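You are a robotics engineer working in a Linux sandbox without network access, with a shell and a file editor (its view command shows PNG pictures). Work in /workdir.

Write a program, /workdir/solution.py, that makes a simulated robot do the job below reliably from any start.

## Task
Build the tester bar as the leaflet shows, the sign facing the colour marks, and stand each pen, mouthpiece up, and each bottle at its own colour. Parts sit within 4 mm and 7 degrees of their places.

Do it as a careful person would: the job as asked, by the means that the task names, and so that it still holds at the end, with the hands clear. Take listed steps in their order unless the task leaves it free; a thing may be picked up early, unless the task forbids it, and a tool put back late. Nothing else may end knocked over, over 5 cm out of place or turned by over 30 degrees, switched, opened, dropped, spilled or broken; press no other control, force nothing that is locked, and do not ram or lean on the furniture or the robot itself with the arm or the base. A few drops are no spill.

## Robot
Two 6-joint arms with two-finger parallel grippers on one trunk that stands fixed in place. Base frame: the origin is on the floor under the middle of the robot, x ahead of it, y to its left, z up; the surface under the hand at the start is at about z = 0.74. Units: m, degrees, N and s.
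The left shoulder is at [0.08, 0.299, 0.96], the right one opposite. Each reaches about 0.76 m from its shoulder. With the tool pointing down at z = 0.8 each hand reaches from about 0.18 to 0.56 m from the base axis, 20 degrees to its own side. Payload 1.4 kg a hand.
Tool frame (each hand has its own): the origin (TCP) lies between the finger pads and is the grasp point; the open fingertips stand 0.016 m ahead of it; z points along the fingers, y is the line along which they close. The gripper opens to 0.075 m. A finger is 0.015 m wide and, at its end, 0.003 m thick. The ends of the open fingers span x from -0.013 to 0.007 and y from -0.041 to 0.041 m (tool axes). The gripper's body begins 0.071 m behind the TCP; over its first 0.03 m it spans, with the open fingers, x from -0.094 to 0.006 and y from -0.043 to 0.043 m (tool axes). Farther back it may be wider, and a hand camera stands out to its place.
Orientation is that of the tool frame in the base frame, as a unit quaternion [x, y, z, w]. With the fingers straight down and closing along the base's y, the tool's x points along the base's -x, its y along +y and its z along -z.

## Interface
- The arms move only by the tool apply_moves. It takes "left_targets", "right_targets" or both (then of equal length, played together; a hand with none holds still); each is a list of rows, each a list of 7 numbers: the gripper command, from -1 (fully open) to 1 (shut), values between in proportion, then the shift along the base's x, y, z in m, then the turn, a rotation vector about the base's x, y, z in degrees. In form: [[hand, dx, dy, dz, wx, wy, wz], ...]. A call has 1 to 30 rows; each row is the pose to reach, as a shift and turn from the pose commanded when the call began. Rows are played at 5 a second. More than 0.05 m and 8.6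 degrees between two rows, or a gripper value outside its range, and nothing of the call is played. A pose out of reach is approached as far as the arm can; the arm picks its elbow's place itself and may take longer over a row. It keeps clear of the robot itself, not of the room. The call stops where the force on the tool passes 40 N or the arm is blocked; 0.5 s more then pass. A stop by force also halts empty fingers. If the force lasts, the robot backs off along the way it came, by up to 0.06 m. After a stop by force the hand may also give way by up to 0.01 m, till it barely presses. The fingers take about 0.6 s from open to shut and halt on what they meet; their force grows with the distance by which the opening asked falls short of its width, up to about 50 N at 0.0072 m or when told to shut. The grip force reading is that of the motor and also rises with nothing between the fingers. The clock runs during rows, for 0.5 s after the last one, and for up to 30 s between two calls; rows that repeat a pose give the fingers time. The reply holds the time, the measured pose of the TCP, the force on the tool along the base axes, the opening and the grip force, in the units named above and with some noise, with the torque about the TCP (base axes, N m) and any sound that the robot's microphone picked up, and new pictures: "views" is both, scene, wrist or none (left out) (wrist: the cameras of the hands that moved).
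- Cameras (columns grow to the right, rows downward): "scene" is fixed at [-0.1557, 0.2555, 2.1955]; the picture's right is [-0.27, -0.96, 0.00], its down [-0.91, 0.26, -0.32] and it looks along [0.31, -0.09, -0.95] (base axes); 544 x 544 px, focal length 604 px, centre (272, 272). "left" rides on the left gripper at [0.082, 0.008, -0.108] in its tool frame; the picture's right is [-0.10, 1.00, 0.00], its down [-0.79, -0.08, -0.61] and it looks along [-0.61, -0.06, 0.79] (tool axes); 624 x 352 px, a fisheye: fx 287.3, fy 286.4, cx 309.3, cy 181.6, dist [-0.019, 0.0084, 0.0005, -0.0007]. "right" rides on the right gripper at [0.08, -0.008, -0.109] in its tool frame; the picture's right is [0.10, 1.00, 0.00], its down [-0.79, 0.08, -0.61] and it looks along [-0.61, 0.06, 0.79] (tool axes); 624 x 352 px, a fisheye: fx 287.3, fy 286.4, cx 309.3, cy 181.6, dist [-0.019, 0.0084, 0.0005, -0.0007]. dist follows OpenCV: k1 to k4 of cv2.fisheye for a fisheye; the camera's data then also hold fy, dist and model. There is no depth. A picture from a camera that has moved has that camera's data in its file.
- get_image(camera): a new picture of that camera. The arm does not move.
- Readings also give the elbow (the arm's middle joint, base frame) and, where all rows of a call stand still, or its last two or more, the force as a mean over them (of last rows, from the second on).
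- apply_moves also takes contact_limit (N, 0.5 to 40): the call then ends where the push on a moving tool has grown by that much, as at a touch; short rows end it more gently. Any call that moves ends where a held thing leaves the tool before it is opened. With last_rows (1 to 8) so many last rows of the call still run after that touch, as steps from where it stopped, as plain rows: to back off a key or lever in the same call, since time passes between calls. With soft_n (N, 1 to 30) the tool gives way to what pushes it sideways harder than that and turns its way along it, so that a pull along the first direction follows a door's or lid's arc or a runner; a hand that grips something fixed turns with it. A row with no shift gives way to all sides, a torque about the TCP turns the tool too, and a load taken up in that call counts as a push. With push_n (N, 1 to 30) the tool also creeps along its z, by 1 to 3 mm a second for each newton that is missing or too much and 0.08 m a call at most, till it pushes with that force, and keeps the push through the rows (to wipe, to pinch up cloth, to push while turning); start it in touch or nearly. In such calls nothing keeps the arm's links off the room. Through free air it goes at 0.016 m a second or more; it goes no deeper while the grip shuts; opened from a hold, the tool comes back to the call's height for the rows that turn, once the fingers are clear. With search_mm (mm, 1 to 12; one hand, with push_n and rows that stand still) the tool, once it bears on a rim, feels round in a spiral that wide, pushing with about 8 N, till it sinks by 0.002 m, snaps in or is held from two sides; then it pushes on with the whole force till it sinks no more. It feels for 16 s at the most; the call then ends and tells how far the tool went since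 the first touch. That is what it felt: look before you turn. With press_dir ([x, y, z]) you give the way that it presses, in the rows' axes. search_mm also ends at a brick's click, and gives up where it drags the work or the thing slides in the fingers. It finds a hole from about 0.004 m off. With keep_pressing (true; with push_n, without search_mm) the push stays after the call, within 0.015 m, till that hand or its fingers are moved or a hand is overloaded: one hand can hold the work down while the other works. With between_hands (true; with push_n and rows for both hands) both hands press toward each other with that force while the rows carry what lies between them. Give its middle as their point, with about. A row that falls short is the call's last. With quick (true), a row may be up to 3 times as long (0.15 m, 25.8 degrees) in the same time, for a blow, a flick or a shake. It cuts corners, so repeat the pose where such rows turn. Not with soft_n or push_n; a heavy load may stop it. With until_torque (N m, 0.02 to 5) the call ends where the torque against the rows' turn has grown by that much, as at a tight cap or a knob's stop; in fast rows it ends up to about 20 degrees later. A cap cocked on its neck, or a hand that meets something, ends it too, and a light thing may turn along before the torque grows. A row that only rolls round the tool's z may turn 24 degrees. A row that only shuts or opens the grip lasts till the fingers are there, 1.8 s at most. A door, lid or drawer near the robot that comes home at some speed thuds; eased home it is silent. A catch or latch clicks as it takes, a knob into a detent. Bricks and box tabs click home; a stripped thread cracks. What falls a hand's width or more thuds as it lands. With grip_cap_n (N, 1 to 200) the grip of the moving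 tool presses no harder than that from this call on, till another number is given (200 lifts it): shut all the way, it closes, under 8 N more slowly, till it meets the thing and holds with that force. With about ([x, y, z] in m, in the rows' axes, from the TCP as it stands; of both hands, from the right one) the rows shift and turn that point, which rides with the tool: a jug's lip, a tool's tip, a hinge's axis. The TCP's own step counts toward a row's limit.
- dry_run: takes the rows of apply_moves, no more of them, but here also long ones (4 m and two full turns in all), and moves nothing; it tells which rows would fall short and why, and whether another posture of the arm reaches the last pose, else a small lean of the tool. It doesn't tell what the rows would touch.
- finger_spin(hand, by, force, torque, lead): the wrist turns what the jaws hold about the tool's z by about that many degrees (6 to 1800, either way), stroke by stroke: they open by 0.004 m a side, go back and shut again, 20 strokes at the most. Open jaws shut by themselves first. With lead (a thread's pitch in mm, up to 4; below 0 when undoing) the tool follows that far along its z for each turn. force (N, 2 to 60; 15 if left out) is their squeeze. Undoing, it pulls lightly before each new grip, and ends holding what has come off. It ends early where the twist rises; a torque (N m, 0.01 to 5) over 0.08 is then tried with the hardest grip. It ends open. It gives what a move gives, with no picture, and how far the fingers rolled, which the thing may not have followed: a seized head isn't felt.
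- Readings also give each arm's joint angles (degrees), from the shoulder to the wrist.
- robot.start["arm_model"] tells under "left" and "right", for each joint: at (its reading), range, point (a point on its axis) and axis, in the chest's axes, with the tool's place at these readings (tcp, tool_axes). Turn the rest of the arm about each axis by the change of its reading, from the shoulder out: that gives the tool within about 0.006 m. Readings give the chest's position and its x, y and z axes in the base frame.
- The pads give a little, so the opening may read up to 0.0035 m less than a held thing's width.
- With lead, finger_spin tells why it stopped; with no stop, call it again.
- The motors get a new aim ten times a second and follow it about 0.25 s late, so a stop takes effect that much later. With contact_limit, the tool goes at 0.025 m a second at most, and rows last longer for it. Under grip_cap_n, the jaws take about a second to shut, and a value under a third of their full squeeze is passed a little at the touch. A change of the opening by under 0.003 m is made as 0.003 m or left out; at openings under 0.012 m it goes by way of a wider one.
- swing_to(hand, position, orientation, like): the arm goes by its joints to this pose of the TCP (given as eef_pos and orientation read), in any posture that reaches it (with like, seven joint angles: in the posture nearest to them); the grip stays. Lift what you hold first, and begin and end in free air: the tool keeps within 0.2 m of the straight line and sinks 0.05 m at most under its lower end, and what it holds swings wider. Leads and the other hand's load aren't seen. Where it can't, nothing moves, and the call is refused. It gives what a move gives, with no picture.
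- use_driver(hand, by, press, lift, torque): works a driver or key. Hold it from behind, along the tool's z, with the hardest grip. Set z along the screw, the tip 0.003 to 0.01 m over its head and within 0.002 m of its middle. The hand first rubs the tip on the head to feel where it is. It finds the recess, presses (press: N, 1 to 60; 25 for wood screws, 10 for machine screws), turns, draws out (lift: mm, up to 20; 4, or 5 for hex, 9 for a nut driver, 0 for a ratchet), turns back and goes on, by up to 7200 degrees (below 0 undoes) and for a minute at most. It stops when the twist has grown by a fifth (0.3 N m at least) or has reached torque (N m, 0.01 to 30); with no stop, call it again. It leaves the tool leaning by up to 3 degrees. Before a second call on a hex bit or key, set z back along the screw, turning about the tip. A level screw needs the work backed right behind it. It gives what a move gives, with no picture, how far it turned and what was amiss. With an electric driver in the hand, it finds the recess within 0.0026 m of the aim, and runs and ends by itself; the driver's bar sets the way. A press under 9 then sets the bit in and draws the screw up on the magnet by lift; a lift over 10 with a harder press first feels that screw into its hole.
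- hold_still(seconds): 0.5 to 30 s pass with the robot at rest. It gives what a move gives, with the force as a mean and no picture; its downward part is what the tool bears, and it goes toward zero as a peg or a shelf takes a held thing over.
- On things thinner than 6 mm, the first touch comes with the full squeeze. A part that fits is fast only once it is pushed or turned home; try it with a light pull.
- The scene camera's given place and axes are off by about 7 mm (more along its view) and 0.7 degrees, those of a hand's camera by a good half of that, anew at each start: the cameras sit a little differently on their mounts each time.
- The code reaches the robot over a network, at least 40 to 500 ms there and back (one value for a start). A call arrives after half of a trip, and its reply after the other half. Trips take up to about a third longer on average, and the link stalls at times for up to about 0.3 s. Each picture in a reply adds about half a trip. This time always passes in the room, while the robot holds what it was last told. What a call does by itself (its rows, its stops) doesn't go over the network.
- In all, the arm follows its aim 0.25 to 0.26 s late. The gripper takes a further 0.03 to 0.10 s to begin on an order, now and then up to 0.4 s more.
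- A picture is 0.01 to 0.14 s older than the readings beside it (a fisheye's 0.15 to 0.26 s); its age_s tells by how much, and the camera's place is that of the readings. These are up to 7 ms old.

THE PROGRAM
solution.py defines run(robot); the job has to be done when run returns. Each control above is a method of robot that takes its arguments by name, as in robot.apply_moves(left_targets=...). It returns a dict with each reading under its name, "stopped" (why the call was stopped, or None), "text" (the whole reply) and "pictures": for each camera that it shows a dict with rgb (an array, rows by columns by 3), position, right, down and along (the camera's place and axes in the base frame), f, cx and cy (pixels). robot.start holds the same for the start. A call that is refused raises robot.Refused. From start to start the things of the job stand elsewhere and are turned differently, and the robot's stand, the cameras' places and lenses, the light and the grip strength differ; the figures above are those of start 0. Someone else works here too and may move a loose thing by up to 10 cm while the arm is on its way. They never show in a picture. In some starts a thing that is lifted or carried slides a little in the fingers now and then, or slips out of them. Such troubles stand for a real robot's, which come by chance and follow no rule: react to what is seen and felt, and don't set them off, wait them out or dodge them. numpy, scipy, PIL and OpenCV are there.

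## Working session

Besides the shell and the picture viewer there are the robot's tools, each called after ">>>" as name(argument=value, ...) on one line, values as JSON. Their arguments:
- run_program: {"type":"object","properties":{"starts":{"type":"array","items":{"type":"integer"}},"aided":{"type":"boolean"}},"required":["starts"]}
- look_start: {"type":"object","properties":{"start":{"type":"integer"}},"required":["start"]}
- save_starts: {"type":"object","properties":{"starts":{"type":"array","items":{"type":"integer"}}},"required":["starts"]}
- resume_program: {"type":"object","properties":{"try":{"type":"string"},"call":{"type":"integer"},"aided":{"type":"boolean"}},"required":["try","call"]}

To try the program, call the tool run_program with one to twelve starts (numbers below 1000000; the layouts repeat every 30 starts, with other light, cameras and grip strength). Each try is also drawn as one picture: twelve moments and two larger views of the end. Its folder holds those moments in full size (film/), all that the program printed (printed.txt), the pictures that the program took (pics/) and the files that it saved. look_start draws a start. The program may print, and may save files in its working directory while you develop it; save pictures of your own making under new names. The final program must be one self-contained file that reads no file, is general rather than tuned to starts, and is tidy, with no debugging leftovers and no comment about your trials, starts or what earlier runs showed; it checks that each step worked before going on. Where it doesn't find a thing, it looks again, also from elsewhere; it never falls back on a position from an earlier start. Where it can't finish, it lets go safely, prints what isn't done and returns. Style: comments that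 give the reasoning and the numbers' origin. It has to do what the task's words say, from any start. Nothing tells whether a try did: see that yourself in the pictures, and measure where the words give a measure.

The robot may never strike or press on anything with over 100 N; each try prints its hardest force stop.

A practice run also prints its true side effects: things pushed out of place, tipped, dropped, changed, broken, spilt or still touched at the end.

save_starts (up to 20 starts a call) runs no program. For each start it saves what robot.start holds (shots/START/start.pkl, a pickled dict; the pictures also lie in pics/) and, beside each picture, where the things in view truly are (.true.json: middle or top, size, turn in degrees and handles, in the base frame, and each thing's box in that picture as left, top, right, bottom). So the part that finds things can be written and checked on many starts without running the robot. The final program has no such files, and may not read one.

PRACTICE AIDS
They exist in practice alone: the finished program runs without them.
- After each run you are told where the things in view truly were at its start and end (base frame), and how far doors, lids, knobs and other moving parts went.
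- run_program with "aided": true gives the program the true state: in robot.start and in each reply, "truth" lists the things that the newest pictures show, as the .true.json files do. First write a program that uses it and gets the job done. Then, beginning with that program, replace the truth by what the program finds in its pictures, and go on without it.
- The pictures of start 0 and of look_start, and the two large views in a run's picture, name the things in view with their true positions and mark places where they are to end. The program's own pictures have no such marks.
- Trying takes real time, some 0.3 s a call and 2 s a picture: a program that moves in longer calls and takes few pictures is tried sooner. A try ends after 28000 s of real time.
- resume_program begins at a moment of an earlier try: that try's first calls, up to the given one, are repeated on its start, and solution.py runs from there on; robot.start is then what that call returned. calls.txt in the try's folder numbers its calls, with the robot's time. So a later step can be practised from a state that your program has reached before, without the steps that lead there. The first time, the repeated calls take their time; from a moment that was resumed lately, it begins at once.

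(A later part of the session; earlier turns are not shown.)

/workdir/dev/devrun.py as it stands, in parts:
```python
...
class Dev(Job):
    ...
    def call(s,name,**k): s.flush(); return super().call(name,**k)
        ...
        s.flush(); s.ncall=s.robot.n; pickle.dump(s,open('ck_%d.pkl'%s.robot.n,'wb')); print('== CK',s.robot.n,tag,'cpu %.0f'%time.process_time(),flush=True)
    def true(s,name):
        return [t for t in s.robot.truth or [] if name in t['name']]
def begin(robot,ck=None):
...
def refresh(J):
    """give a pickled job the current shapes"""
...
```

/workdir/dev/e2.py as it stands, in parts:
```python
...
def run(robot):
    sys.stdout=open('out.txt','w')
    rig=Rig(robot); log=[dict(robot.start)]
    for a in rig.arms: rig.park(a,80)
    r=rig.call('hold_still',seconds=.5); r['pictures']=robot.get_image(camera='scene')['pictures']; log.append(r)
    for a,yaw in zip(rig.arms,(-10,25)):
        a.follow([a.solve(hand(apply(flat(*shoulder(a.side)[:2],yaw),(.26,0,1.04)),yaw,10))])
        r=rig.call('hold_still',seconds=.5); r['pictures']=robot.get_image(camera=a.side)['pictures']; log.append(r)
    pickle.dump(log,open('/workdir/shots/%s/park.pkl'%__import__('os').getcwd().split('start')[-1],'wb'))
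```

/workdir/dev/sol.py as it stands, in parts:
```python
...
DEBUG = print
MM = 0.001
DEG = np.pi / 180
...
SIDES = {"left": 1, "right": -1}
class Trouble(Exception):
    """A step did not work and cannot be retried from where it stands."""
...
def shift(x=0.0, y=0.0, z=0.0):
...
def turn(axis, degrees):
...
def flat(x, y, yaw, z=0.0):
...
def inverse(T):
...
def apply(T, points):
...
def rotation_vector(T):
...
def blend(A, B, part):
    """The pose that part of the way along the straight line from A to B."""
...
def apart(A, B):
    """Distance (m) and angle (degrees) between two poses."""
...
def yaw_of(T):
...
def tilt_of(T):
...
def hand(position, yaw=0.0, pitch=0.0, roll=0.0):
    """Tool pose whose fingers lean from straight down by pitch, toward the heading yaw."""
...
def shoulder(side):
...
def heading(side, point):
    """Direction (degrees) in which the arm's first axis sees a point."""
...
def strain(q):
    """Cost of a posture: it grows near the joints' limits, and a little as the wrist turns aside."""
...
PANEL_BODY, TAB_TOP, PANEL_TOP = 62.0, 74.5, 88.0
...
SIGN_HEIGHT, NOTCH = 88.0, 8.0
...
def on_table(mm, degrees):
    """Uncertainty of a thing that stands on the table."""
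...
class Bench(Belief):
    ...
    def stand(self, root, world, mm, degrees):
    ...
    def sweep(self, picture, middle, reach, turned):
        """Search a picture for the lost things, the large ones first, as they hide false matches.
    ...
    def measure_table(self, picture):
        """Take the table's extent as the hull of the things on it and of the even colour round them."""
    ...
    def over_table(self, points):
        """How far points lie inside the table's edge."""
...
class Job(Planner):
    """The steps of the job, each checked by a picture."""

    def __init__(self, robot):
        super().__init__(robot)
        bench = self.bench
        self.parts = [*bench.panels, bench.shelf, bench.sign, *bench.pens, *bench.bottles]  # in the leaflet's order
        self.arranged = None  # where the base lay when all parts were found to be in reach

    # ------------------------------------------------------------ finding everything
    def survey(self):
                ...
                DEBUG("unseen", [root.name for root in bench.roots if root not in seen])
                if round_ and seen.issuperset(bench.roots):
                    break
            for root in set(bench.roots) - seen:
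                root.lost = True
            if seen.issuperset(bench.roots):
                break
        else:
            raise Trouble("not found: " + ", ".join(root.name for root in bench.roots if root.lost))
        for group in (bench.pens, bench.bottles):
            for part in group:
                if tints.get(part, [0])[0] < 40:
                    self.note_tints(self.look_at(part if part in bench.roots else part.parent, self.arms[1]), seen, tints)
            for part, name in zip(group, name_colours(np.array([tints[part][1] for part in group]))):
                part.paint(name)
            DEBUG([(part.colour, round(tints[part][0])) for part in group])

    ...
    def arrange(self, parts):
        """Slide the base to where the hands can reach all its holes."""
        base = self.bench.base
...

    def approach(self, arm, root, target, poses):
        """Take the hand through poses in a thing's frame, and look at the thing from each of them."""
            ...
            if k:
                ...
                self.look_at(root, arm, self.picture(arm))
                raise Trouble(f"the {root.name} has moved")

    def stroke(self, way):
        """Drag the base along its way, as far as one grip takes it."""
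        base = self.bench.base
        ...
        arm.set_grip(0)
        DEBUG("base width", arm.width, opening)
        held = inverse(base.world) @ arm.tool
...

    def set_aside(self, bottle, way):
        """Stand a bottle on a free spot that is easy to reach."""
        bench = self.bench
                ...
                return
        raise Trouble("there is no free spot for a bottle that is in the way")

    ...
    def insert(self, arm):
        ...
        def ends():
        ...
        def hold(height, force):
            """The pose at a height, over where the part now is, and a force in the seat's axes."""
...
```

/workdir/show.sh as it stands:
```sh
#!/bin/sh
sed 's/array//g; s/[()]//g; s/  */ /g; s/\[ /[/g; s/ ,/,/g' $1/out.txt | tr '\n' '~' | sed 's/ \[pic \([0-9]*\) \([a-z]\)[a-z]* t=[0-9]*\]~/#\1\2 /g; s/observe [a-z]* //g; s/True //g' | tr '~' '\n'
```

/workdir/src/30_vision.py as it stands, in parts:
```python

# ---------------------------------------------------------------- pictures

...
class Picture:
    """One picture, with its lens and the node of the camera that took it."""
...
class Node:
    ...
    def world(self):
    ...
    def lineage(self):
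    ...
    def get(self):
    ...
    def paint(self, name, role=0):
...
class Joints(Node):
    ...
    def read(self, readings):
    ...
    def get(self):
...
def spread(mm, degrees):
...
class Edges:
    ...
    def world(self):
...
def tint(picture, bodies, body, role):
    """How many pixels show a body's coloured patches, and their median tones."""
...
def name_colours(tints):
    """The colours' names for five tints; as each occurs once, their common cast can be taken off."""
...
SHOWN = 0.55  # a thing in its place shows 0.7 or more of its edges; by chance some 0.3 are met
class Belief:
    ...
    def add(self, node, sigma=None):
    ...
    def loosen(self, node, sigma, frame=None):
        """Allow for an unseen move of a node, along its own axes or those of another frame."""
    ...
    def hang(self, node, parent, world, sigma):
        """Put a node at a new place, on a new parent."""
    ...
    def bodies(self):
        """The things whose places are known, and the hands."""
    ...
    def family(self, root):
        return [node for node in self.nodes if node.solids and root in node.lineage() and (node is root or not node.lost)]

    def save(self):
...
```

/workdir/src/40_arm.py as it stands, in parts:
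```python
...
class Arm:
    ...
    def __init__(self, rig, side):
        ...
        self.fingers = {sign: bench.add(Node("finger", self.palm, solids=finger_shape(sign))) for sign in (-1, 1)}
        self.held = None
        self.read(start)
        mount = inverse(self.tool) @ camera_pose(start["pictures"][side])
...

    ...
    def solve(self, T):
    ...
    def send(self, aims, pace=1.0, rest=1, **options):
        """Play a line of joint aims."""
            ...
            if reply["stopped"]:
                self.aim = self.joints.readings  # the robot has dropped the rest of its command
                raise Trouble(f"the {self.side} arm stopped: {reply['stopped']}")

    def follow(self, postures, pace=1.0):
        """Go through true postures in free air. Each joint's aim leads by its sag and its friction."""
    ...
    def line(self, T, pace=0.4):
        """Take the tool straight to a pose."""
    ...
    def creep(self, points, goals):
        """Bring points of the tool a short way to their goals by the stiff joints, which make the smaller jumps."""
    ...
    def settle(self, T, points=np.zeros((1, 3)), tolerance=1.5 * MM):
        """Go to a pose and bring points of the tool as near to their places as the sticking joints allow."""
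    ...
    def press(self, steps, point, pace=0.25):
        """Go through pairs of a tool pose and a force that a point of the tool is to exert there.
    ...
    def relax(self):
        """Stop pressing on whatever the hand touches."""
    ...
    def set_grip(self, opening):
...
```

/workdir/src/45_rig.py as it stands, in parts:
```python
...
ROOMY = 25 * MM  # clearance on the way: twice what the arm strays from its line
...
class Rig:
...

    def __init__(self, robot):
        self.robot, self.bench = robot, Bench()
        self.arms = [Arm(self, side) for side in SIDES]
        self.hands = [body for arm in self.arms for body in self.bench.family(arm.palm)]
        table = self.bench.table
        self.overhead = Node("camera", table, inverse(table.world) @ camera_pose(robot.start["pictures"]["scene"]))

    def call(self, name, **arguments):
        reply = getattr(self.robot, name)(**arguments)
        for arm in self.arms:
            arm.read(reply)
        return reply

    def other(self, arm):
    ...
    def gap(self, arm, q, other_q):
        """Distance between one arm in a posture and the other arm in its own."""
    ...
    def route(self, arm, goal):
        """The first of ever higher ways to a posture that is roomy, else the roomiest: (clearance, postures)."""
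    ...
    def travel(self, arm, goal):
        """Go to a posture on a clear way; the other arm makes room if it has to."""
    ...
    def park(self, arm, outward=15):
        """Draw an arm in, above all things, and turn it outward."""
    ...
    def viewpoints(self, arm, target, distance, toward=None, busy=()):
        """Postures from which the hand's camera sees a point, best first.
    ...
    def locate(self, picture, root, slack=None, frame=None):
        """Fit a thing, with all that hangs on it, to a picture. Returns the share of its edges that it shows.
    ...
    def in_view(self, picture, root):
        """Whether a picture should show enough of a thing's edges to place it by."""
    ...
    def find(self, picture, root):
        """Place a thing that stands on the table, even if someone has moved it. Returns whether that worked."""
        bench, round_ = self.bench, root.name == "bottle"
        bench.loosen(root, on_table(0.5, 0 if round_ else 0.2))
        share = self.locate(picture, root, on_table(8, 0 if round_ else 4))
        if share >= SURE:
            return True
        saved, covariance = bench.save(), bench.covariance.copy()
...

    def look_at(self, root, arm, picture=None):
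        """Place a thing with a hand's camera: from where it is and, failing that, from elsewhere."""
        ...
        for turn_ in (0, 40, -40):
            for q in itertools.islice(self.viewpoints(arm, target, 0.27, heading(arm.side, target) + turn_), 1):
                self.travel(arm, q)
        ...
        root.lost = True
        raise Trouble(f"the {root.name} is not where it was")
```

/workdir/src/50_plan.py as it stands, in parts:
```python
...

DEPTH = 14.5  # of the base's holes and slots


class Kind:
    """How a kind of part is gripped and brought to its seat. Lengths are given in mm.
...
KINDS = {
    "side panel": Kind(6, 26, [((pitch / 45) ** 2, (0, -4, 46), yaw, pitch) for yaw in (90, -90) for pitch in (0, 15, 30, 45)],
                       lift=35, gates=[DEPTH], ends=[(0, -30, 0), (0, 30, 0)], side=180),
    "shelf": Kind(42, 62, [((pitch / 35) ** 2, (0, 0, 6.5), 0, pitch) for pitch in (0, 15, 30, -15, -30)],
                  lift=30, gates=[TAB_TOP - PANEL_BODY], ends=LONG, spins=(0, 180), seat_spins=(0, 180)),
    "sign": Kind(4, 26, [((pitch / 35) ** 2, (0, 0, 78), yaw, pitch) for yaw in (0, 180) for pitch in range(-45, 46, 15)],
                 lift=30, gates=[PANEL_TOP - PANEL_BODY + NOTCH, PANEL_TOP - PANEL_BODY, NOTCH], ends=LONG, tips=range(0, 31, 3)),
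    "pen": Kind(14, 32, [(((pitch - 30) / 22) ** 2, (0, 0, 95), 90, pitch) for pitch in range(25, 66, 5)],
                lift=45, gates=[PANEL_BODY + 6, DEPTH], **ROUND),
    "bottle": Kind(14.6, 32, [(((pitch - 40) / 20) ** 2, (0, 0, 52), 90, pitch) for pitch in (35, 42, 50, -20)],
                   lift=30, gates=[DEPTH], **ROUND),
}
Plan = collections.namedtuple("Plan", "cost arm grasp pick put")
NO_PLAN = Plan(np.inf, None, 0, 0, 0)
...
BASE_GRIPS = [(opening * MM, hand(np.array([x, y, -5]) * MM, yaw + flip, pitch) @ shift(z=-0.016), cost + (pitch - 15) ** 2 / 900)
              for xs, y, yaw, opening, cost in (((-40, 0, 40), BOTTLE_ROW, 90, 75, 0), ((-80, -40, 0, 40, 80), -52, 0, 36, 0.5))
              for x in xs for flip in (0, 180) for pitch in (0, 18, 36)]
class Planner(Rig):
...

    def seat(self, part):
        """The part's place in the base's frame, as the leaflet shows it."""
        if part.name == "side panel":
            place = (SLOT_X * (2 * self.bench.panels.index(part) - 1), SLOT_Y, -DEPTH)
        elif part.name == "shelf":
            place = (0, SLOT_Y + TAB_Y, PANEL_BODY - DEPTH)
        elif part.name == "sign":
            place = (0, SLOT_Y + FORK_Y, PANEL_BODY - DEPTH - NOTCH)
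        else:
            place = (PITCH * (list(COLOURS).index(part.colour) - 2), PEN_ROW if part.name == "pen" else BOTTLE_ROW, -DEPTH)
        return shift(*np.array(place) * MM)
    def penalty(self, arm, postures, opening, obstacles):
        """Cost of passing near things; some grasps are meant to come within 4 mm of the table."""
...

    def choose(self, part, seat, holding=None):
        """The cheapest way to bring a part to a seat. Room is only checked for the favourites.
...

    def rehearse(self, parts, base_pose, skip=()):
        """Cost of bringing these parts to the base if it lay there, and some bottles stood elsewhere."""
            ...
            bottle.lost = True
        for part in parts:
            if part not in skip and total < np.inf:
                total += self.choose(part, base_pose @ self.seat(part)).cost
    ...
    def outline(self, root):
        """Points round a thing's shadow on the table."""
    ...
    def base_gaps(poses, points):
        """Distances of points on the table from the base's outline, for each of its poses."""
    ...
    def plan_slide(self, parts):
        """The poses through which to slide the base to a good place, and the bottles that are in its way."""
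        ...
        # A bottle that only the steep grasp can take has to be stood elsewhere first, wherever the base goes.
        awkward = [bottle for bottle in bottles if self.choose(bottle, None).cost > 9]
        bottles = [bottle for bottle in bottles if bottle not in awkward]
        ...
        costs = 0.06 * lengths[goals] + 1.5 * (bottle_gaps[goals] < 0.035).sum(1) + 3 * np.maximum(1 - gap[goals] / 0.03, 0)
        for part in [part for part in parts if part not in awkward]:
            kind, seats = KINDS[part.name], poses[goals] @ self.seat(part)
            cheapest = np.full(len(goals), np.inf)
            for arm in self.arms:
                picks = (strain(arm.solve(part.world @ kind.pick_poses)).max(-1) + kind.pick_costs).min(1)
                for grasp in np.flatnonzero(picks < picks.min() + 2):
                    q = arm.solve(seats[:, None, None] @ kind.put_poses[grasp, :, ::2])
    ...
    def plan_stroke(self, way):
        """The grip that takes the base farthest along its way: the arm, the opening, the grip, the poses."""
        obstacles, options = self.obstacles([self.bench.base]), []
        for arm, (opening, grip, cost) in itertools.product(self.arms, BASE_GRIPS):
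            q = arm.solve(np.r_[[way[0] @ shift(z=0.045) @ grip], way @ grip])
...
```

```bash
cd /workdir
python3 - <<'E'
p='src/50_plan.py'; s=open(p).read()
s=s.replace('''DEPTH = 14.5  # of the base's holes and slots
''','''# Heights from the base's top, as the cameras see them. Parts come to rest on its rims 1 mm above that.
SLOT_FLOOR, HOLE_FLOOR, RIM = -13.5, -5.0, 1.0
SHELF_LEVEL = SLOT_FLOOR + PANEL_BODY
''')
s=s.replace("gates=[DEPTH], ends=[(0, -30","gates=[RIM - SLOT_FLOOR], ends=[(0, -30")
s=s.replace("gates=[PANEL_BODY + 6, DEPTH]","gates=[SHELF_LEVEL + 6 - HOLE_FLOOR, RIM - HOLE_FLOOR]")
s=s.replace('''Kind(14.6, 32, [(((pitch - 40) / 20) ** 2, (0, 0, 52), 90, pitch) for pitch in (35, 42, 50, -20)],
                   lift=30, gates=[DEPTH]''','''Kind(21.5, 34, [(((pitch - 40) / 20) ** 2, (0, 0, 34), 90, pitch) for pitch in (32, 40, 48, -20)],
                   lift=30, gates=[RIM - HOLE_FLOOR]''')
s=s.replace("[PANEL_TOP - PANEL_BODY + NOTCH, PANEL_TOP - PANEL_BODY, NOTCH]","[PANEL_TOP - PANEL_BODY + NOTCH, NOTCH]")
s=s.replace("SLOT_Y, -DEPTH)","SLOT_Y, SLOT_FLOOR)").replace("PANEL_BODY - DEPTH - NOTCH)","SHELF_LEVEL - NOTCH)").replace("PANEL_BODY - DEPTH)","SHELF_LEVEL)").replace("BOTTLE_ROW, -DEPTH)","BOTTLE_ROW, HOLE_FLOOR)")
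a=s.index("    def choose(self"); b=s.index("    def rehearse(")
s=s[:a]+'''    def picks(self, part):
        """Postures and costs of taking a part, by arm, grasp and pick. A part in hand keeps its grasp."""
        kind = KINDS[part.name]
        postures = np.array([arm.solve(part.world @ kind.pick_poses) for arm in self.arms])
        costs = strain(postures).max(-1) + kind.pick_costs
        for k, arm in enumerate(self.arms):
            costs[k] += np.array([self.shunned[part, arm, grasp] for grasp in range(len(kind.grasps))])[:, None]
            if arm.held is part:
                costs[:], costs[k, arm.plan.grasp, 0] = np.inf, 0
                break
            if arm.held:
                costs[k] = np.inf
        return postures, costs

    def choose(self, part, seat=None):
        """The cheapest way to take a part and, given a seat, to bring it there. Room is only checked for the favourites."""
        kind = KINDS[part.name]
        obstacles = self.obstacles([part] + [part.parent] * (part.parent is not self.bench.base))
        pick_postures, pick_costs = self.picks(part)
        put_postures = np.array([arm.solve((part.world if seat is None else seat) @ kind.put_poses) for arm in self.arms])
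        put_costs = strain(put_postures).max(-1) + kind.put_costs
        postures, costs, checked = (pick_postures, put_postures), (pick_costs, put_costs), set()
        if any(arm.held is part for arm in self.arms):
            checked.update((0, *index) for index in np.ndindex(pick_costs.shape))
        if seat is None:
            put_costs[:] = 0
            checked.update((1, *index) for index in np.ndindex(put_costs.shape))
        while True:
            total = pick_costs.min(-1) + put_costs.min(-1)
            k, grasp = np.unravel_index(total.argmin(), total.shape)
            if total[k, grasp] == np.inf:
                return NO_PLAN
            best = [(stage, k, grasp, costs[stage][k, grasp].argmin()) for stage in (0, 1)]
            if checked.issuperset(best):
                return Plan(total[k, grasp], self.arms[k], grasp, best[0][3], best[1][3])
            stage, *index = next(option for option in best if option not in checked)
            costs[stage][tuple(index)] += self.penalty(self.arms[k], postures[stage][tuple(index)], kind.opening, obstacles)
            checked.add((stage, *index))

'''+s[b:]
s=s.replace("self.choose(bottle, None).cost","self.choose(bottle).cost")
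s=s.replace('''            for arm in self.arms:
                picks = (strain(arm.solve(part.world @ kind.pick_poses)).max(-1) + kind.pick_costs).min(1)
''','''            for arm, picks in zip(self.arms, self.picks(part)[1].min(-1)):
''')
s=s.replace('''    def seat(self, part):''','''    def __init__(self, robot):
        super().__init__(robot)
        self.shunned = collections.Counter()  # extra cost of the grasps that went wrong

    def seat(self, part):''')
s=s.replace("in itertools.product(self.arms, BASE_GRIPS):","in itertools.product([arm for arm in self.arms if not arm.held], BASE_GRIPS):")
s=s.replace('''        for part in parts:
            if part not in skip and total < np.inf:''','''        for part in parts:
            if part not in skip and not part.lost and total < np.inf:''')
s=s.replace("for part in [part for part in parts if part not in awkward]:","for part in [part for part in parts if part not in awkward and not part.lost]:")
open(p,'w').write(s)

p='src/40_arm.py'; s=open(p).read()
s=s.replace('''                self.aim = self.joints.readings  # the robot has dropped the rest of its command
''','''                # Rows count from the last command, which is now unknown; a swing to the present pose renews it.
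                self.aim = self.joints.readings
                self.rig.call("swing_to", hand=self.side, position=list(reply[self.side + "_eef_pos"]),
                              orientation=list(reply[self.side + "_orientation"]), like=list(reply[self.side + "_joint angles"]))
''')
s=s.replace("        self.held = None\n","        self.held = self.plan = None\n")
open(p,'w').write(s)

p='src/45_rig.py'; s=open(p).read()
s=s.replace('''        reply = getattr(self.robot, name)(**arguments)
''','''        try:
            reply = getattr(self.robot, name)(**arguments)
        except self.robot.Refused as refusal:
            raise Trouble(f"the robot refused a move: {refusal}") from refusal
''')
s=s.replace('''        bench.loosen(root, on_table(0.5, 0 if round_ else 0.2))
''','''        bench.loosen(root, on_table(0.5, 0 if round_ else 0.2))
        for part in bench.family(root)[1:]:  # parts rattle in their holes
            bench.loosen(part, spread((0.2, 0.2, 0.05), (0.2, 0.2, 0.05)))
''')
s=s.replace('''        return [node for node in self.nodes if node.solids and root in''','''XX''')
open(p,'w').write(s)
p='src/30_vision.py'; s=open(p).read()
s=s.replace('''        return [node for node in self.nodes if node.solids and root in node.lineage() and (node is root or not node.lost)]
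''','''        """A thing and all that hangs on it."""
        return [root] + [node for node in self.nodes if node.solids and root in node.lineage()[1:] and not node.lost]
''')
open(p,'w').write(s)
E
cat > src/60_job.py <<'E'


# ---------------------------------------------------------------- the job

GRIPPED = spread((1.5, 0.5, 1.5), (0.5, 1.5, 0.5))  # in the tool's frame: the pads fix all but their own plane
SLIDING = spread((5, 0.3, 5), (0.5, 7, 0.5))
UP = np.array([0, 0, 1.0])
OVERVIEWS = [("right", 10), ("right", 45), ("left", 25), ("left", -20)]  # headings that together cover the table


def label(part):
    return f"{part.colour} {part.name}" if part.colour else part.name


class Job(Planner):
    """The steps of the job, each checked by a picture."""

    def __init__(self, robot):
        super().__init__(robot)
        bench = self.bench
        self.parts = [*bench.panels, bench.shelf, bench.sign, *bench.pens, *bench.bottles]  # in the leaflet's order
        self.done = set()
        self.arranged = None  # where the base lay when all parts were found to be in reach
        self.tints = {}

    # ------------------------------------------------------------ finding everything

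    def survey(self):
        """Find all things from above, confirm them with the hands' cameras, and read the colours."""
        bench = self.bench
        for arm in self.arms:  # the fingers in the picture tell how the camera sits
            self.locate(Picture(self.robot.start["pictures"][arm.side], arm.camera), arm.palm)
        for arm in self.arms:
            self.park(arm, 88)
        scene = self.picture()
        bench.sweep(scene, (0.47, 0.13), (0.32, 0.65), 36)
        bench.measure_table(scene)
        self.confirm(set(bench.roots) - {bench.leaflet})
        for group in (bench.pens, bench.bottles):
            for part in group:
                for aside in (0, 35, -35):
                    if self.tints.get(part, [0])[0] < 40:
                        self.note_tints(self.look_at(self.root_of(part), self.arms[1], aside=aside), [part])
            for part, name in zip(group, name_colours(np.array([self.tints[part][1] for part in group]))):
                part.paint(name)
            DEBUG([(part.colour, round(self.tints[part][0])) for part in group])

    def confirm(self, doubtful):
        """Look over the table until these things have been seen; from the second round on, search for them."""
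        bench = self.bench
        for round_, (side, yaw) in itertools.product(range(3), OVERVIEWS):
            arm, yaw = self.arms[list(SIDES).index(side)], yaw + (0, 12, -15)[round_]
            ahead = flat(*shoulder(side)[:2], yaw)
            self.travel(arm, arm.solve(hand(apply(ahead, (0.26, 0, 1.04)), yaw, 10)))
            picture = self.picture(arm)
            if round_:
                for root in doubtful:
                    root.lost = True
                bench.sweep(picture, apply(ahead, (0.4, 0, 0))[:2], (0.24, 0.24), 48)
            doubtful -= {root for root in bench.roots if root in doubtful and not root.lost
                         and self.in_view(picture, root) and self.find(picture, root)}
            if side == "right":  # the two cameras' casts differ
                self.note_tints(picture, [part for part in bench.pens + bench.bottles if self.root_of(part) not in doubtful])
            DEBUG("unseen", [root.name for root in doubtful])
            if not doubtful:
                return
        for root in doubtful:
            root.lost = True
        raise Trouble("not found: " + ", ".join(label(root) for root in doubtful))

    def note_tints(self, picture, parts):
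        """Keep each part's tint from the picture that shows the most of it."""
        for part in parts:
            new = tint(picture, self.bench.bodies(), part, 0)
            self.tints[part] = max(self.tints.get(part, new), new, key=lambda entry: entry[0])

    def root_of(self, part):
        return part if part.parent is self.bench.table else part.parent

    def approach(self, arm, thing, poses):
        """Take the hand through poses in a thing's frame. It looks from each, as someone may move the thing."""
        root, planned = self.root_of(thing), thing.world
        self.travel(arm, arm.solve(planned @ poses[0]))
        for k, T in enumerate(poses):
            if k:
                arm.settle(thing.world @ T, tolerance=3 * MM)
            found = self.find(self.picture(arm), root)
            DEBUG("approach", found, round(self.shares[None], 2), apart(planned, thing.world))
            if not found or np.any(np.greater(apart(planned, thing.world), (0.02, 10))):
                arm.line(shift(z=0.03) @ arm.tool @ inverse(T) @ poses[0])
                self.look_at(root, arm, self.picture(arm))
                raise Trouble(f"the {label(root)} has moved")

    # ------------------------------------------------------------ the base

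    def arrange(self, parts):
        """Slide the base to where the hands can reach all its holes."""
        base = self.bench.base
        way, blocking = self.plan_slide(parts)
        DEBUG("slide", len(way), way[-1][:2, 3].round(3), round(yaw_of(way[-1])), len(blocking))
        for bottle in blocking:
            self.set_aside(bottle, way)
        if len(way) > 1:
            self.stroke(way)
        if np.all(np.less(apart(base.world, way[-1]), (0.03, 12))) and self.rehearse(parts, base.world) < np.inf:
            self.arranged = base.world

    def stroke(self, way):
        """Drag the base along its way, as far as one grip takes it."""
        base = self.bench.base
        arm, opening, grip, poses = self.plan_stroke(way)
        arm.set_grip(opening)
        self.approach(arm, base, [shift(z=0.045) @ grip, shift(z=0.012) @ grip])
        arm.settle(base.world @ grip)
        arm.set_grip(0)
        DEBUG("base width", arm.width, opening)
        held = inverse(base.world) @ arm.tool
        try:
            if not 0.011 < opening - arm.width < 0.024:  # either grip closes by about 16 mm
                raise Trouble("the fingers missed the base's holes")
            arm.follow(arm.solve(poses[1:] @ held), 0.35)
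        finally:
            arm.relax()
            lies = arm.tool @ inverse(held)
            self.bench.stand(base, flat(*lies[:2, 3], yaw_of(lies), base.world[2, 3]), 5, 3)
            arm.set_grip(opening)
            arm.line(shift(z=0.06) @ arm.tool)
        self.look_at(base, arm, self.picture(arm))

    def set_aside(self, bottle, way):
        """Stand a bottle on a free spot that is easy to reach."""
        bench = self.bench
        spots = np.array(list(itertools.product(np.arange(0.28, 0.5, 0.02), np.arange(-0.45, 0.3, 0.02))))
        others = np.vstack([self.outline(root) for root in bench.roots
                            if root.parent is bench.table and not root.lost and root is not bottle])
        room = np.minimum.reduce([cdist(spots, others).min(1), self.base_gaps(way, spots).min(0), bench.over_table(spots)])
        merit = np.minimum(room, 0.09) - 0.1 * np.linalg.norm(spots - (0.36, -0.2), axis=1)
        for k in np.argsort(-merit)[:30]:
            place = flat(*spots[k], heading("right", spots[k]) - 90, bench.table.world[2, 3])
            plan = self.choose(bottle, place)
            if room[k] > 0.04 and plan.arm:
                if not plan.arm.held:
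                    self.fetch(bottle, plan)
                return self.put(plan.arm, bench.table, inverse(bench.table.world) @ place, [])
        raise Trouble("there is no free spot for a bottle that is in the way")

    # ------------------------------------------------------------ taking a part

    def fetch(self, part, plan):
        bench, arm, kind = self.bench, plan.arm, KINDS[part.name]
        standoff, entry, held, lifted = kind.pick_poses[plan.grasp, plan.pick]
        spin, tip = kind.picks[plan.pick]
        arm.grip = kind.opening
        self.approach(arm, part, [standoff, entry @ shift(z=-0.03)])
        stood = part.world
        arm.settle(stood @ entry, tolerance=2 * MM)
        if tip:  # the far finger draws the sign's top along
            arm.grip = 0.016
            arm.line(stood @ held, 0.2)
        arm.grip = 0
        arm.send([arm.aim], rest=3)
        DEBUG("width", arm.width)
        if abs(arm.width + 0.8 * MM - kind.width) > 2.2 * MM:
            arm.set_grip(kind.opening)
            arm.line(stood @ standoff)
            raise Trouble(f"the fingers missed the {label(part)}")
        # The pads centre the part and turn it into their plane; within that plane it stays as it stood.
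        off = inverse(arm.tool) @ stood @ held
        local = shift(off[0, 3], 0, off[2, 3]) @ turn("y", rotation_vector(off)[1] / DEG) @ inverse(kind.grasps[plan.grasp])
        arm.held, arm.plan, arm.origin = part, plan, (part.parent, part.local @ turn("z", spin))
        bench.hang(part, arm.joints, arm.tool @ local, np.zeros(6))
        bench.loosen(part, GRIPPED, arm.tool)
        arm.line(shift(*(stood @ (lifted - held))[:3, 3]) @ arm.tool, 0.3)

    # ------------------------------------------------------------ putting it in its place

    def observe(self, arm, root, watcher=None):
        """Place the held part, and the thing that is to take it, anew."""
        part, found = arm.held, root is self.bench.table
        for eye in filter(None, (arm, watcher)):
            picture = self.picture(eye)
            self.bench.loosen(part, 0.3 * GRIPPED, arm.tool)
            share = self.locate(picture, part, SLIDING, arm.tool)
            found |= root is self.bench.table or self.find(picture, root)
            DEBUG("observe", eye.side, round(share, 2), found, round(self.shares[None], 2), self.report(part))
        if not found:
            root.lost = True
            raise Trouble(f"the {root.name} is not where it was")

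    def report(self, part):
        off = inverse(self.bench.base.world @ self.seat(part)) @ part.world
        return (off[:3, 3] / MM).round(1), (off[:2, 2] / DEG).round(1), round(yaw_of(off), 1)

    def sway(self, part):
        """How far the parts that guide a part have moved sideways from their own seats."""
        bench = self.bench
        guides = {"shelf": bench.panels, "sign": bench.panels, "pen": [bench.shelf]}.get(part.name, [])
        shifts = [np.zeros(3)] * (not guides)
        for guide in guides:
            point = (0, 0, PANEL_BODY * MM) if guide in bench.panels else (self.seat(part)[0, 3], 0, 0)
            shifts.append(apply(guide.world, point) - apply(bench.base.world @ self.seat(guide), point))
        return np.clip(np.mean(shifts, 0), -2 * MM, 2 * MM) * (1, 1, 0)

    def post_watcher(self, arm, target, toward, busy):
        """Bring the other hand's camera to where it sees a point. Returns that arm, or None if it cannot."""
        watcher = self.other(arm)
        for q in itertools.islice(self.viewpoints(watcher, target, 0.22, toward, busy), 0, 0 if watcher.held else 3):
            spare, way = self.route(watcher, q)
            if spare > -0.2 * ROOMY:
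                watcher.follow(way)
                return watcher
        if min(self.gap(arm, q, watcher.joints.angles) for q in busy) < ROOMY:
            self.park(watcher)
        return None

    def put(self, arm, root, place, gates):
        """Lower the held part through some gates to a place in a thing's frame, and let it go there.

        The joints stick and jump by about a millimetre, and the chamfers catch 1.4 mm. So at each gate the
        part is aimed by picture and touched down, and lifted and aimed again if it does not enter."""
        bench, part = self.bench, arm.held
        kind = KINDS[part.name]
        plan = self.choose(part, root.world @ place)
        if not plan.arm:
            raise Trouble(f"the {label(part)}'s place is out of reach")
        spin = turn("z", kind.puts[plan.put])

        def seat(height=0.0):
            guided = root is bench.base and (part.name != "pen" or height > 0.03)
            return shift(*self.sway(part) * guided + UP * height) @ root.world @ place @ spin

        def tool(height):
            return seat(height) @ inverse(part.local)

        def misses(height=0.0):
            return apply(part.world, kind.ends) - apply(seat(height), kind.ends)

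        def through(gate):
            DEBUG("  gate", round(gate / MM), (misses(gate) / MM).round(1).tolist())
            return misses(gate)[:, 2].max() < -2.8 * MM  # deeper than a chamfer

        def lean_on(height, forces):
            T = shift(z=-misses(height)[:, 2].mean()) @ arm.tool
            arm.press([(T, np.array(force)) for force in forces], apply(part.local, kind.ends.mean(0)), 1)

        hover, planned = max(gates, default=0) + 0.025, seat()
        self.travel(arm, arm.solve(tool(hover)))
        watcher = len(gates) and self.post_watcher(arm, seat(gates[0] + 0.01)[:3, 3], yaw_of(root.world) + kind.side,
                                                   arm.solve(planned @ kind.put_poses[plan.grasp, 0]))
        self.observe(arm, root, watcher)
        if np.any(np.greater(apart(planned, seat()), (0.02, 8))):
            raise Trouble(f"the {root.name} has moved")
        for gate in gates:
            for attempt in range(10):
                for look in range(3):
                    arm.settle(tool(gate + 3.5 * MM), apply(part.local, kind.ends), MM)
                    self.observe(arm, root, None if look else watcher)
                    if np.linalg.norm(misses(gate)[:, :2], axis=1).max() < 1.2 * MM:
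                        break
                if np.linalg.norm(misses(gate), axis=1).max() > 0.012:
                    arm.line(shift(z=0.025) @ arm.tool)
                    raise Trouble(f"the {label(part)} or the {root.name} has moved")
                arm.creep(apply(part.local, kind.ends), apply(seat(gate - 4 * MM), kind.ends))
                # 1.5 N sideways works a part off a chamfer; it takes 2 N to slide it on the flat.
                for forces in ([(0, 0, -2)], [(1.5 * np.cos(a), 1.5 * np.sin(a), -2.5) for a in range(13)] + [(0, 0, -2.5)]):
                    if not through(gate) and np.linalg.norm(misses(gate)[:, :2], axis=1).max() < 4 * MM:
                        lean_on(gate - 3 * MM, forces)
                if through(gate):
                    break
                arm.relax()
                arm.line(shift(z=4 * MM) @ arm.tool)
            else:
                arm.line(shift(z=hover - gate) @ arm.tool)
                raise Trouble(f"the {label(part)} does not go in")
        if not len(gates):
            arm.settle(tool(3 * MM), apply(part.local, kind.ends))
        for force in (1, 2.5, 4):
            if misses()[:, 2].max() > 1.2 * MM:
                arm.press([(tool(-0.5 * MM), -force * UP)], apply(part.local, kind.ends.mean(0)))
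                DEBUG("  push", (misses() / MM).round(1).tolist())
        arm.relax()
        if len(gates):  # only a part that is truly in stays standing when the fingers open
            self.observe(arm, root, watcher)
            if not through(gates[-1] + 0.5 * MM):
                arm.line(shift(z=hover) @ arm.tool)
                raise Trouble(f"the {label(part)} has slid in the fingers")
        height, arm.held = misses()[:, 2].mean(), None
        bench.hang(part, root, blend(root.world @ place, part.world @ inverse(spin), 0.3), spread((1, 1, max(abs(height) / MM, 1)), 1.5))
        arm.set_grip(kind.opening)
        arm.line(arm.tool @ shift(z=-0.05))
        return watcher

    def mount(self, part):
        """Bring a part to its seat, and see that it sits there."""
        base = self.bench.base
        plan = self.choose(part, base.world @ self.seat(part))
        DEBUG("plan", label(part), plan.cost, plan.arm and plan.arm.side, plan[2:])
        if not plan.arm:
            self.arranged = None
            raise Trouble(f"the {label(part)} is out of reach")
        self.shunned[part, plan.arm, plan.grasp] += 0.7  # another try then takes another grasp
        if not plan.arm.held:
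            self.fetch(part, plan)
        watcher = self.put(plan.arm, base, self.seat(part), KINDS[part.name].gates)
        shown = 0
        for eye in filter(None, (plan.arm, watcher)):
            self.find(self.picture(eye), base)
            shown = np.fmax(shown, self.shares.get(part, 0))
            DEBUG("placed", self.shares.get(part), self.report(part))
        if shown < SHOWN or not self.sits(part):
            raise Trouble(f"the {label(part)} does not sit in its place")
        self.done.add(part)

    def sits(self, part):
        """Whether a part is in its seat, to within some three quarters of the 4 mm and 7 degrees allowed."""
        off = inverse(self.bench.base.world @ self.seat(part)) @ part.world
        return np.abs(apply(off, part.centre) - part.centre).max() < 3 * MM and tilt_of(off) < 6

    # ------------------------------------------------------------ the whole

    def step(self, parts):
        bench = self.bench
        lost = {root for root in bench.roots if root.lost}
        if lost:
            self.confirm(lost)
        elif parts[0].lost:
            raise Trouble(f"the {label(parts[0])} is lost")
        elif self.arranged is None or (np.any(np.greater(apart(self.arranged, bench.base.world), (0.02, 8)))
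                                       and self.rehearse(parts, bench.base.world) == np.inf):
            self.arranged = None
            for arm in self.arms:
                if arm.held:
                    self.park(arm)
            self.arrange(parts)
        else:
            self.mount(parts[0])

    def recover(self):
        """After a trouble, see what the hands still hold."""
        for arm in self.arms:
            self.call("hold_still", seconds=0.5)
            part = arm.held
            if part and arm.width < KINDS[part.name].width / 2:
                print(f"the {label(part)} has slipped out of the fingers")
                self.bench.hang(part, self.bench.table, part.world, on_table(0, 0))
                arm.held, part.lost = None, True

    def work(self):
        tries = collections.Counter()
        while len(self.done) < len(self.parts):
            parts = [part for part in self.parts if part not in self.done]
            tries[parts[0]] += 1
            if tries[parts[0]] > 12:
                return
            try:
                self.step(parts)
            except Trouble as trouble:
                print(trouble)
                self.recover()
        for arm in self.arms:
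            self.park(arm)
E
python3 - <<'E'
p='/workdir/src/45_rig.py'; s=open(p).read()
s=s.replace("def look_at(self, root, arm, picture=None):","def look_at(self, root, arm, picture=None, aside=0):").replace("heading(arm.side, target) + turn_)","heading(arm.side, target) + aside + turn_)")
open(p,'w').write(s)
p='/workdir/src/40_arm.py'; s=open(p).read()
s=s.replace("self.held = self.plan = None","self.held = self.plan = self.origin = None")
open(p,'w').write(s)
p='/workdir/dev/devrun.py'; s=open(p).read()
s=s.replace("    def true(s,name):","""    def step(s,parts):
        s.save('next '+label(parts[0]))
        if parts[0].lost and s.stop_lost: raise KeyboardInterrupt
        super().step(parts)
    stop_lost=True
    def true(s,name):""")
s+='''
def whole(robot,ck=None):
    J=begin(robot,ck); t=time.time()
    try:
        if ck: refresh(J)
        else: J.survey()
        J.work(); print('DONE',len(J.done))
    except BaseException: traceback.print_exc(file=sys.stdout)
    J.save('end'); print('wall %.0f'%(time.time()-t))
'''
open(p,'w').write(s)
E
python3 build.py
cat > solution.py <<'E'
import sys; sys.path.insert(0,'/workdir/dev')
from devrun import *
def run(robot):
    whole(robot)
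E
OMP_NUM_THREADS=1 python3 dev/tplan.py 19 7
```

```text
19 15s [0.4 0.2] -27 steps 6 block 1 ['l5'] cost 17.3
7 17s [0.4 0.1] -40 steps 9 block 1 ['r8'] cost 16.1
```

>>> run_program(starts=[1,2,3,4], aided=true)

```text
start 1: the program ran to its end; ended at 1452 s after 750 calls; force stops 0; side effects: none; picture: runs/015_start1/film.png
truly, at the start (base frame, m): tester bar base middle [0.424, 0.047, 0.751], turned 43.0 degrees; side panel middle [0.462, 0.378, 0.79], turned -99.0 degrees; side panel middle [0.453, 0.319, 0.79], turned -99.0 degrees; pen shelf middle [0.349, 0.32, 0.757], turned -90.0 degrees; sign middle [0.603, 0.213, 0.79], turned -93.0 degrees; brown tester pen middle [0.608, -0.236, 0.81], turned 84.0 degrees; tobacco tester bottle middle [0.393, -0.21, 0.771], turned 88.0 degrees; green tester pen middle [0.623, -0.102, 0.81], turned 84.0 degrees; menthol tester bottle middle [0.273, -0.176, 0.771], turned -102.0 degrees; yellow tester pen middle [0.603, -0.281, 0.81], turned 84.0 degrees; vanilla tester bottle middle [0.409, -0.126, 0.771], turned 70.0 degrees; red tester pen middle [0.618, -0.147, 0.81], turned 84.0 degrees; cherry tester bottle middle [0.435, -0.239, 0.771], turned -2.0 degrees; blue tester pen middle [0.613, -0.191, 0.81], turned 84.0 degrees; blueberry tester bottle middle [0.5, -0.262, 0.771], turned -4.0 degrees; shelf rest middle [0.349, 0.32, 0.747], turned -90.0 degrees
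truly, at the end (base frame, m): tester bar base middle [0.362, 0.086, 0.751], turned -23.0 degrees; side panel middle [0.268, 0.15, 0.791], turned -23.0 degrees; side panel middle [0.474, 0.062, 0.791], turned -23.0 degrees; pen shelf middle [0.366, 0.095, 0.812], turned 157.0 degrees; sign middle [0.379, 0.126, 0.845], turned -23.0 degrees; brown tester pen middle [0.292, 0.127, 0.819], turned 169.0 degrees; tobacco tester bottle middle [0.275, 0.088, 0.782], turned 149.0 degrees; green tester pen middle [0.329, 0.111, 0.819], turned 158.0 degrees; menthol tester bottle middle [0.312, 0.072, 0.782], turned -113.0 degrees; yellow tester pen middle [0.366, 0.095, 0.82], turned 145.0 degrees; vanilla tester bottle middle [0.349, 0.056, 0.782], turned 88.0 degrees; red tester pen middle [0.403, 0.079, 0.82], turned 168.0 degrees; cherry tester bottle middle [0.386, 0.04, 0.782], turned 60.0 degrees; blue tester pen middle [0.438, 0.063, 0.819], turned 168.0 degrees; blueberry tester bottle middle [0.423, 0.024, 0.782], turned 57.0 degrees; shelf rest middle [0.348, 0.32, 0.747], turned -90.0 degrees

start 2: the program ran to its end; ended at 1374 s after 768 calls; force stops 0; side effects: tb side on the floor; tb shelf on the floor; tb sign is still touched; picture: runs/015_start2/film.png
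truly, at the start (base frame, m): tester bar base middle [0.528, 0.186, 0.751], turned -177.0 degrees; side panel middle [0.514, 0.457, 0.79], turned -72.0 degrees; side panel middle [0.532, 0.4, 0.79], turned -72.0 degrees; pen shelf middle [0.383, 0.502, 0.757], turned -87.0 degrees; sign middle [0.66, 0.551, 0.79], turned -96.0 degrees; brown tester pen middle [0.628, -0.098, 0.81], turned 71.0 degrees; tobacco tester bottle middle [0.317, -0.106, 0.771], turned 59.0 degrees; green tester pen middle [0.672, 0.03, 0.81], turned 71.0 degrees; menthol tester bottle middle [0.464, 0.069, 0.771], turned 5.0 degrees; yellow tester pen middle [0.613, -0.14, 0.81], turned 71.0 degrees; vanilla tester bottle middle [0.489, 0.007, 0.771], turned -2.0 degrees; red tester pen middle [0.657, -0.013, 0.81], turned 71.0 degrees; cherry tester bottle middle [0.409, -0.178, 0.771], turned -52.0 degrees; blue tester pen middle [0.643, -0.055, 0.81], turned 71.0 degrees; blueberry tester bottle middle [0.398, -0.021, 0.771], turned -29.0 degrees; panel block middle [0.523, 0.429, 0.749], turned -72.0 degrees
truly, at the end (base frame, m): tester bar base middle [0.361, 0.231, 0.751], turned -130.0 degrees; side panel middle [0.37, 0.376, 0.754], turned -44.0 degrees; side panel middle [0.782, 0.217, 0.003], turned 89.0 degrees; pen shelf middle [0.096, 0.262, 0.003], turned -7.0 degrees; sign middle [0.243, 0.366, 0.978], turned -163.0 degrees; brown tester pen middle [0.628, -0.098, 0.81], turned 71.0 degrees; tobacco tester bottle middle [0.317, -0.106, 0.771], turned 59.0 degrees; green tester pen middle [0.672, 0.03, 0.81], turned 71.0 degrees; menthol tester bottle middle [0.497, -0.226, 0.771], turned -14.0 degrees; yellow tester pen middle [0.613, -0.14, 0.81], turned 71.0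 degrees; vanilla tester bottle middle [0.493, -0.106, 0.771], turned -20.0 degrees; red tester pen middle [0.657, -0.013, 0.81], turned 71.0 degrees; cherry tester bottle middle [0.409, -0.178, 0.771], turned -52.0 degrees; blue tester pen middle [0.643, -0.055, 0.81], turned 71.0 degrees; blueberry tester bottle middle [0.401, -0.272, 0.771], turned -42.0 degrees; shelf rest middle [0.382, 0.507, 0.747], turned -87.0 degrees

start 3: the program ran to its end; ended at 317 s after 39 calls; force stops 0; side effects: none; picture: runs/015_start3/film.png
truly, at the start (base frame, m): tester bar base middle [0.442, 0.104, 0.751], turned 111.0 degrees; side panel middle [0.433, 0.38, 0.79], turned -110.0 degrees; side panel middle [0.412, 0.323, 0.79], turned -110.0 degrees; pen shelf middle [0.253, 0.368, 0.757], turned -93.0 degrees; sign middle [0.524, 0.4, 0.79], turned -90.0 degrees; brown tester pen middle [0.546, -0.281, 0.81], turned 92.0 degrees; tobacco tester bottle middle [0.306, -0.235, 0.771], turned 68.0 degrees; green tester pen middle [0.54, -0.146, 0.81], turned 92.0 degrees; menthol tester bottle middle [0.236, -0.016, 0.771], turned -24.0 degrees; yellow tester pen middle [0.548, -0.326, 0.81], turned 92.0 degrees; vanilla tester bottle middle [0.327, -0.107, 0.771], turned -141.0 degrees; red tester pen middle [0.542, -0.191, 0.81], turned 92.0 degrees; cherry tester bottle middle [0.352, -0.287, 0.771], turned -10.0 degrees; blue tester pen middle [0.544, -0.236, 0.81], turned 92.0 degrees; blueberry tester bottle middle [0.306, -0.062, 0.771], turned -17.0 degrees; panel block middle [0.422, 0.352, 0.749], turned -110.0 degrees
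truly, at the end (base frame, m): tester bar base middle [0.442, 0.104, 0.751], turned 111.0 degrees; side panel middle [0.433, 0.38, 0.79], turned -110.0 degrees; side panel middle [0.412, 0.323, 0.79], turned -110.0 degrees; pen shelf middle [0.253, 0.368, 0.757], turned -93.0 degrees; sign middle [0.524, 0.4, 0.79], turned -90.0 degrees; brown tester pen middle [0.546, -0.281, 0.81], turned 92.0 degrees; tobacco tester bottle middle [0.306, -0.235, 0.771], turned 68.0 degrees; green tester pen middle [0.54, -0.146, 0.81], turned 92.0 degrees; menthol tester bottle middle [0.236, -0.016, 0.771], turned -24.0 degrees; yellow tester pen middle [0.548, -0.326, 0.81], turned 92.0 degrees; vanilla tester bottle middle [0.327, -0.107, 0.771], turned -141.0 degrees; red tester pen middle [0.542, -0.191, 0.81], turned 92.0 degrees; cherry tester bottle middle [0.352, -0.287, 0.771], turned -10.0 degrees; blue tester pen middle [0.544, -0.236, 0.81], turned 92.0 degrees; blueberry tester bottle middle [0.306, -0.062, 0.771], turned -17.0 degrees; shelf rest middle [0.253, 0.368, 0.747], turned -93.0 degrees

start 4: the program ran to its end; ended at 101 s after 27 calls; force stops 0; side effects: none; picture: runs/015_start4/film.png
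truly, at the start (base frame, m): tester bar base middle [0.41, 0.092, 0.751], turned 113.0 degrees; side panel middle [0.429, 0.4, 0.79], turned -117.0 degrees; side panel middle [0.401, 0.346, 0.79], turned -117.0 degrees; pen shelf middle [0.3, 0.393, 0.757], turned -95.0 degrees; sign middle [0.547, 0.33, 0.79], turned -94.0 degrees; brown tester pen middle [0.58, -0.252, 0.81], turned 104.0 degrees; tobacco tester bottle middle [0.273, -0.241, 0.771], turned -22.0 degrees; green tester pen middle [0.546, -0.121, 0.81], turned 104.0 degrees; menthol tester bottle middle [0.246, -0.186, 0.771], turned -48.0 degrees; yellow tester pen middle [0.591, -0.295, 0.81], turned 104.0 degrees; vanilla tester bottle middle [0.376, -0.109, 0.771], turned 151.0 degrees; red tester pen middle [0.557, -0.165, 0.81], turned 104.0 degrees; cherry tester bottle middle [0.223, -0.107, 0.771], turned 56.0 degrees; blue tester pen middle [0.569, -0.208, 0.81], turned 104.0 degrees; blueberry tester bottle middle [0.309, -0.187, 0.771], turned 57.0 degrees; pen block middle [0.569, -0.208, 0.754], turned -76.0 degrees
truly, at the end (base frame, m): tester bar base middle [0.41, 0.092, 0.751], turned 113.0 degrees; side panel middle [0.429, 0.4, 0.79], turned -117.0 degrees; side panel middle [0.401, 0.346, 0.79], turned -117.0 degrees; pen shelf middle [0.3, 0.393, 0.757], turned -95.0 degrees; sign middle [0.547, 0.33, 0.79], turned -94.0 degrees; brown tester pen middle [0.58, -0.252, 0.81], turned 104.0 degrees; tobacco tester bottle middle [0.273, -0.241, 0.771], turned -22.0 degrees; green tester pen middle [0.546, -0.121, 0.81], turned 104.0 degrees; menthol tester bottle middle [0.246, -0.186, 0.771], turned -48.0 degrees; yellow tester pen middle [0.591, -0.295, 0.81], turned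 104.0 degrees; vanilla tester bottle middle [0.376, -0.109, 0.771], turned 151.0 degrees; red tester pen middle [0.557, -0.165, 0.81], turned 104.0 degrees; cherry tester bottle middle [0.223, -0.107, 0.771], turned 56.0 degrees; blue tester pen middle [0.569, -0.208, 0.81], turned 104.0 degrees; blueberry tester bottle middle [0.309, -0.187, 0.771], turned 57.0 degrees; shelf rest middle [0.3, 0.393, 0.747], turned -95.0 degrees
```

```bash
cd /workdir && for d in runs/01[5-8]*; do echo "#### $d"; ./show.sh $d | grep -v '^#[0-9]*[lr] [01n]\| gate\| push\|approach True\|^== CK' | cut -c1-170 | tail -12; done
```

```text
#### runs/015_start1
width 0.0206
#716r placed 0.5128205128205128 [-0.3, -0.2, -2.2], [-0.2, 0.9], 0.1
#717l placed 0.5357142857142857 [-0.3, -0.3, -2.3], [-0.3, 1. ], 0.1
the blue bottle does not sit in its place
plan blue bottle 4.530382588645146 right 2, 0, 0
#721r approach 0.76 0.0007024627968351349, 0.28301163773201904
#723r approach 0.67 0.0008874212934768353, 0.5381331400496373
width 0.0206
#747r placed 0.5125 [0.3, -0.7, -1.2], [-0.1, -0.8], 0.0
#748l placed 0.8333333333333334 [0.2, -0.4, -1.5], [-0.3, -0.5], 0.0
DONE 14
wall 2156
#### runs/015_start2
#735r approach 0.76 0.0008856232612323464, 0.01790018511107363
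width 0.0205
#748r approach 0.76 5.9465097734593965e-05, 0.005146202082838447
#750r approach 0.82 0.0008660227850118471, 0.009572233406337434
width 0.0205
no hand can get a hold of the base
slide 7 [0.416 0.165] -85 0
no hand can get a hold of the base
slide 7 [0.416 0.165] -85 0
no hand can get a hold of the base
DONE 3
wall 2191
#### runs/015_start3
slide 21 [0.367 0.104] -39 1
there is no free spot for a bottle that is in the way
slide 21 [0.367 0.104] -39 1
there is no free spot for a bottle that is in the way
slide 21 [0.367 0.104] -39 1
there is no free spot for a bottle that is in the way
slide 21 [0.367 0.104] -39 1
there is no free spot for a bottle that is in the way
slide 21 [0.367 0.104] -39 1
there is no free spot for a bottle that is in the way
DONE 0
wall 483
#### runs/015_start4







^^^^^^^^^^^^^^^^^^^^^^^^^^^^^^^^^^^^
 File "/workdir/dev/sol.py", line 1576, in confirm
 raise Trouble"not found: " + ", ".joinlabelroot for root in doubtful
sol.Trouble: not found: brown bottle
wall 168
```

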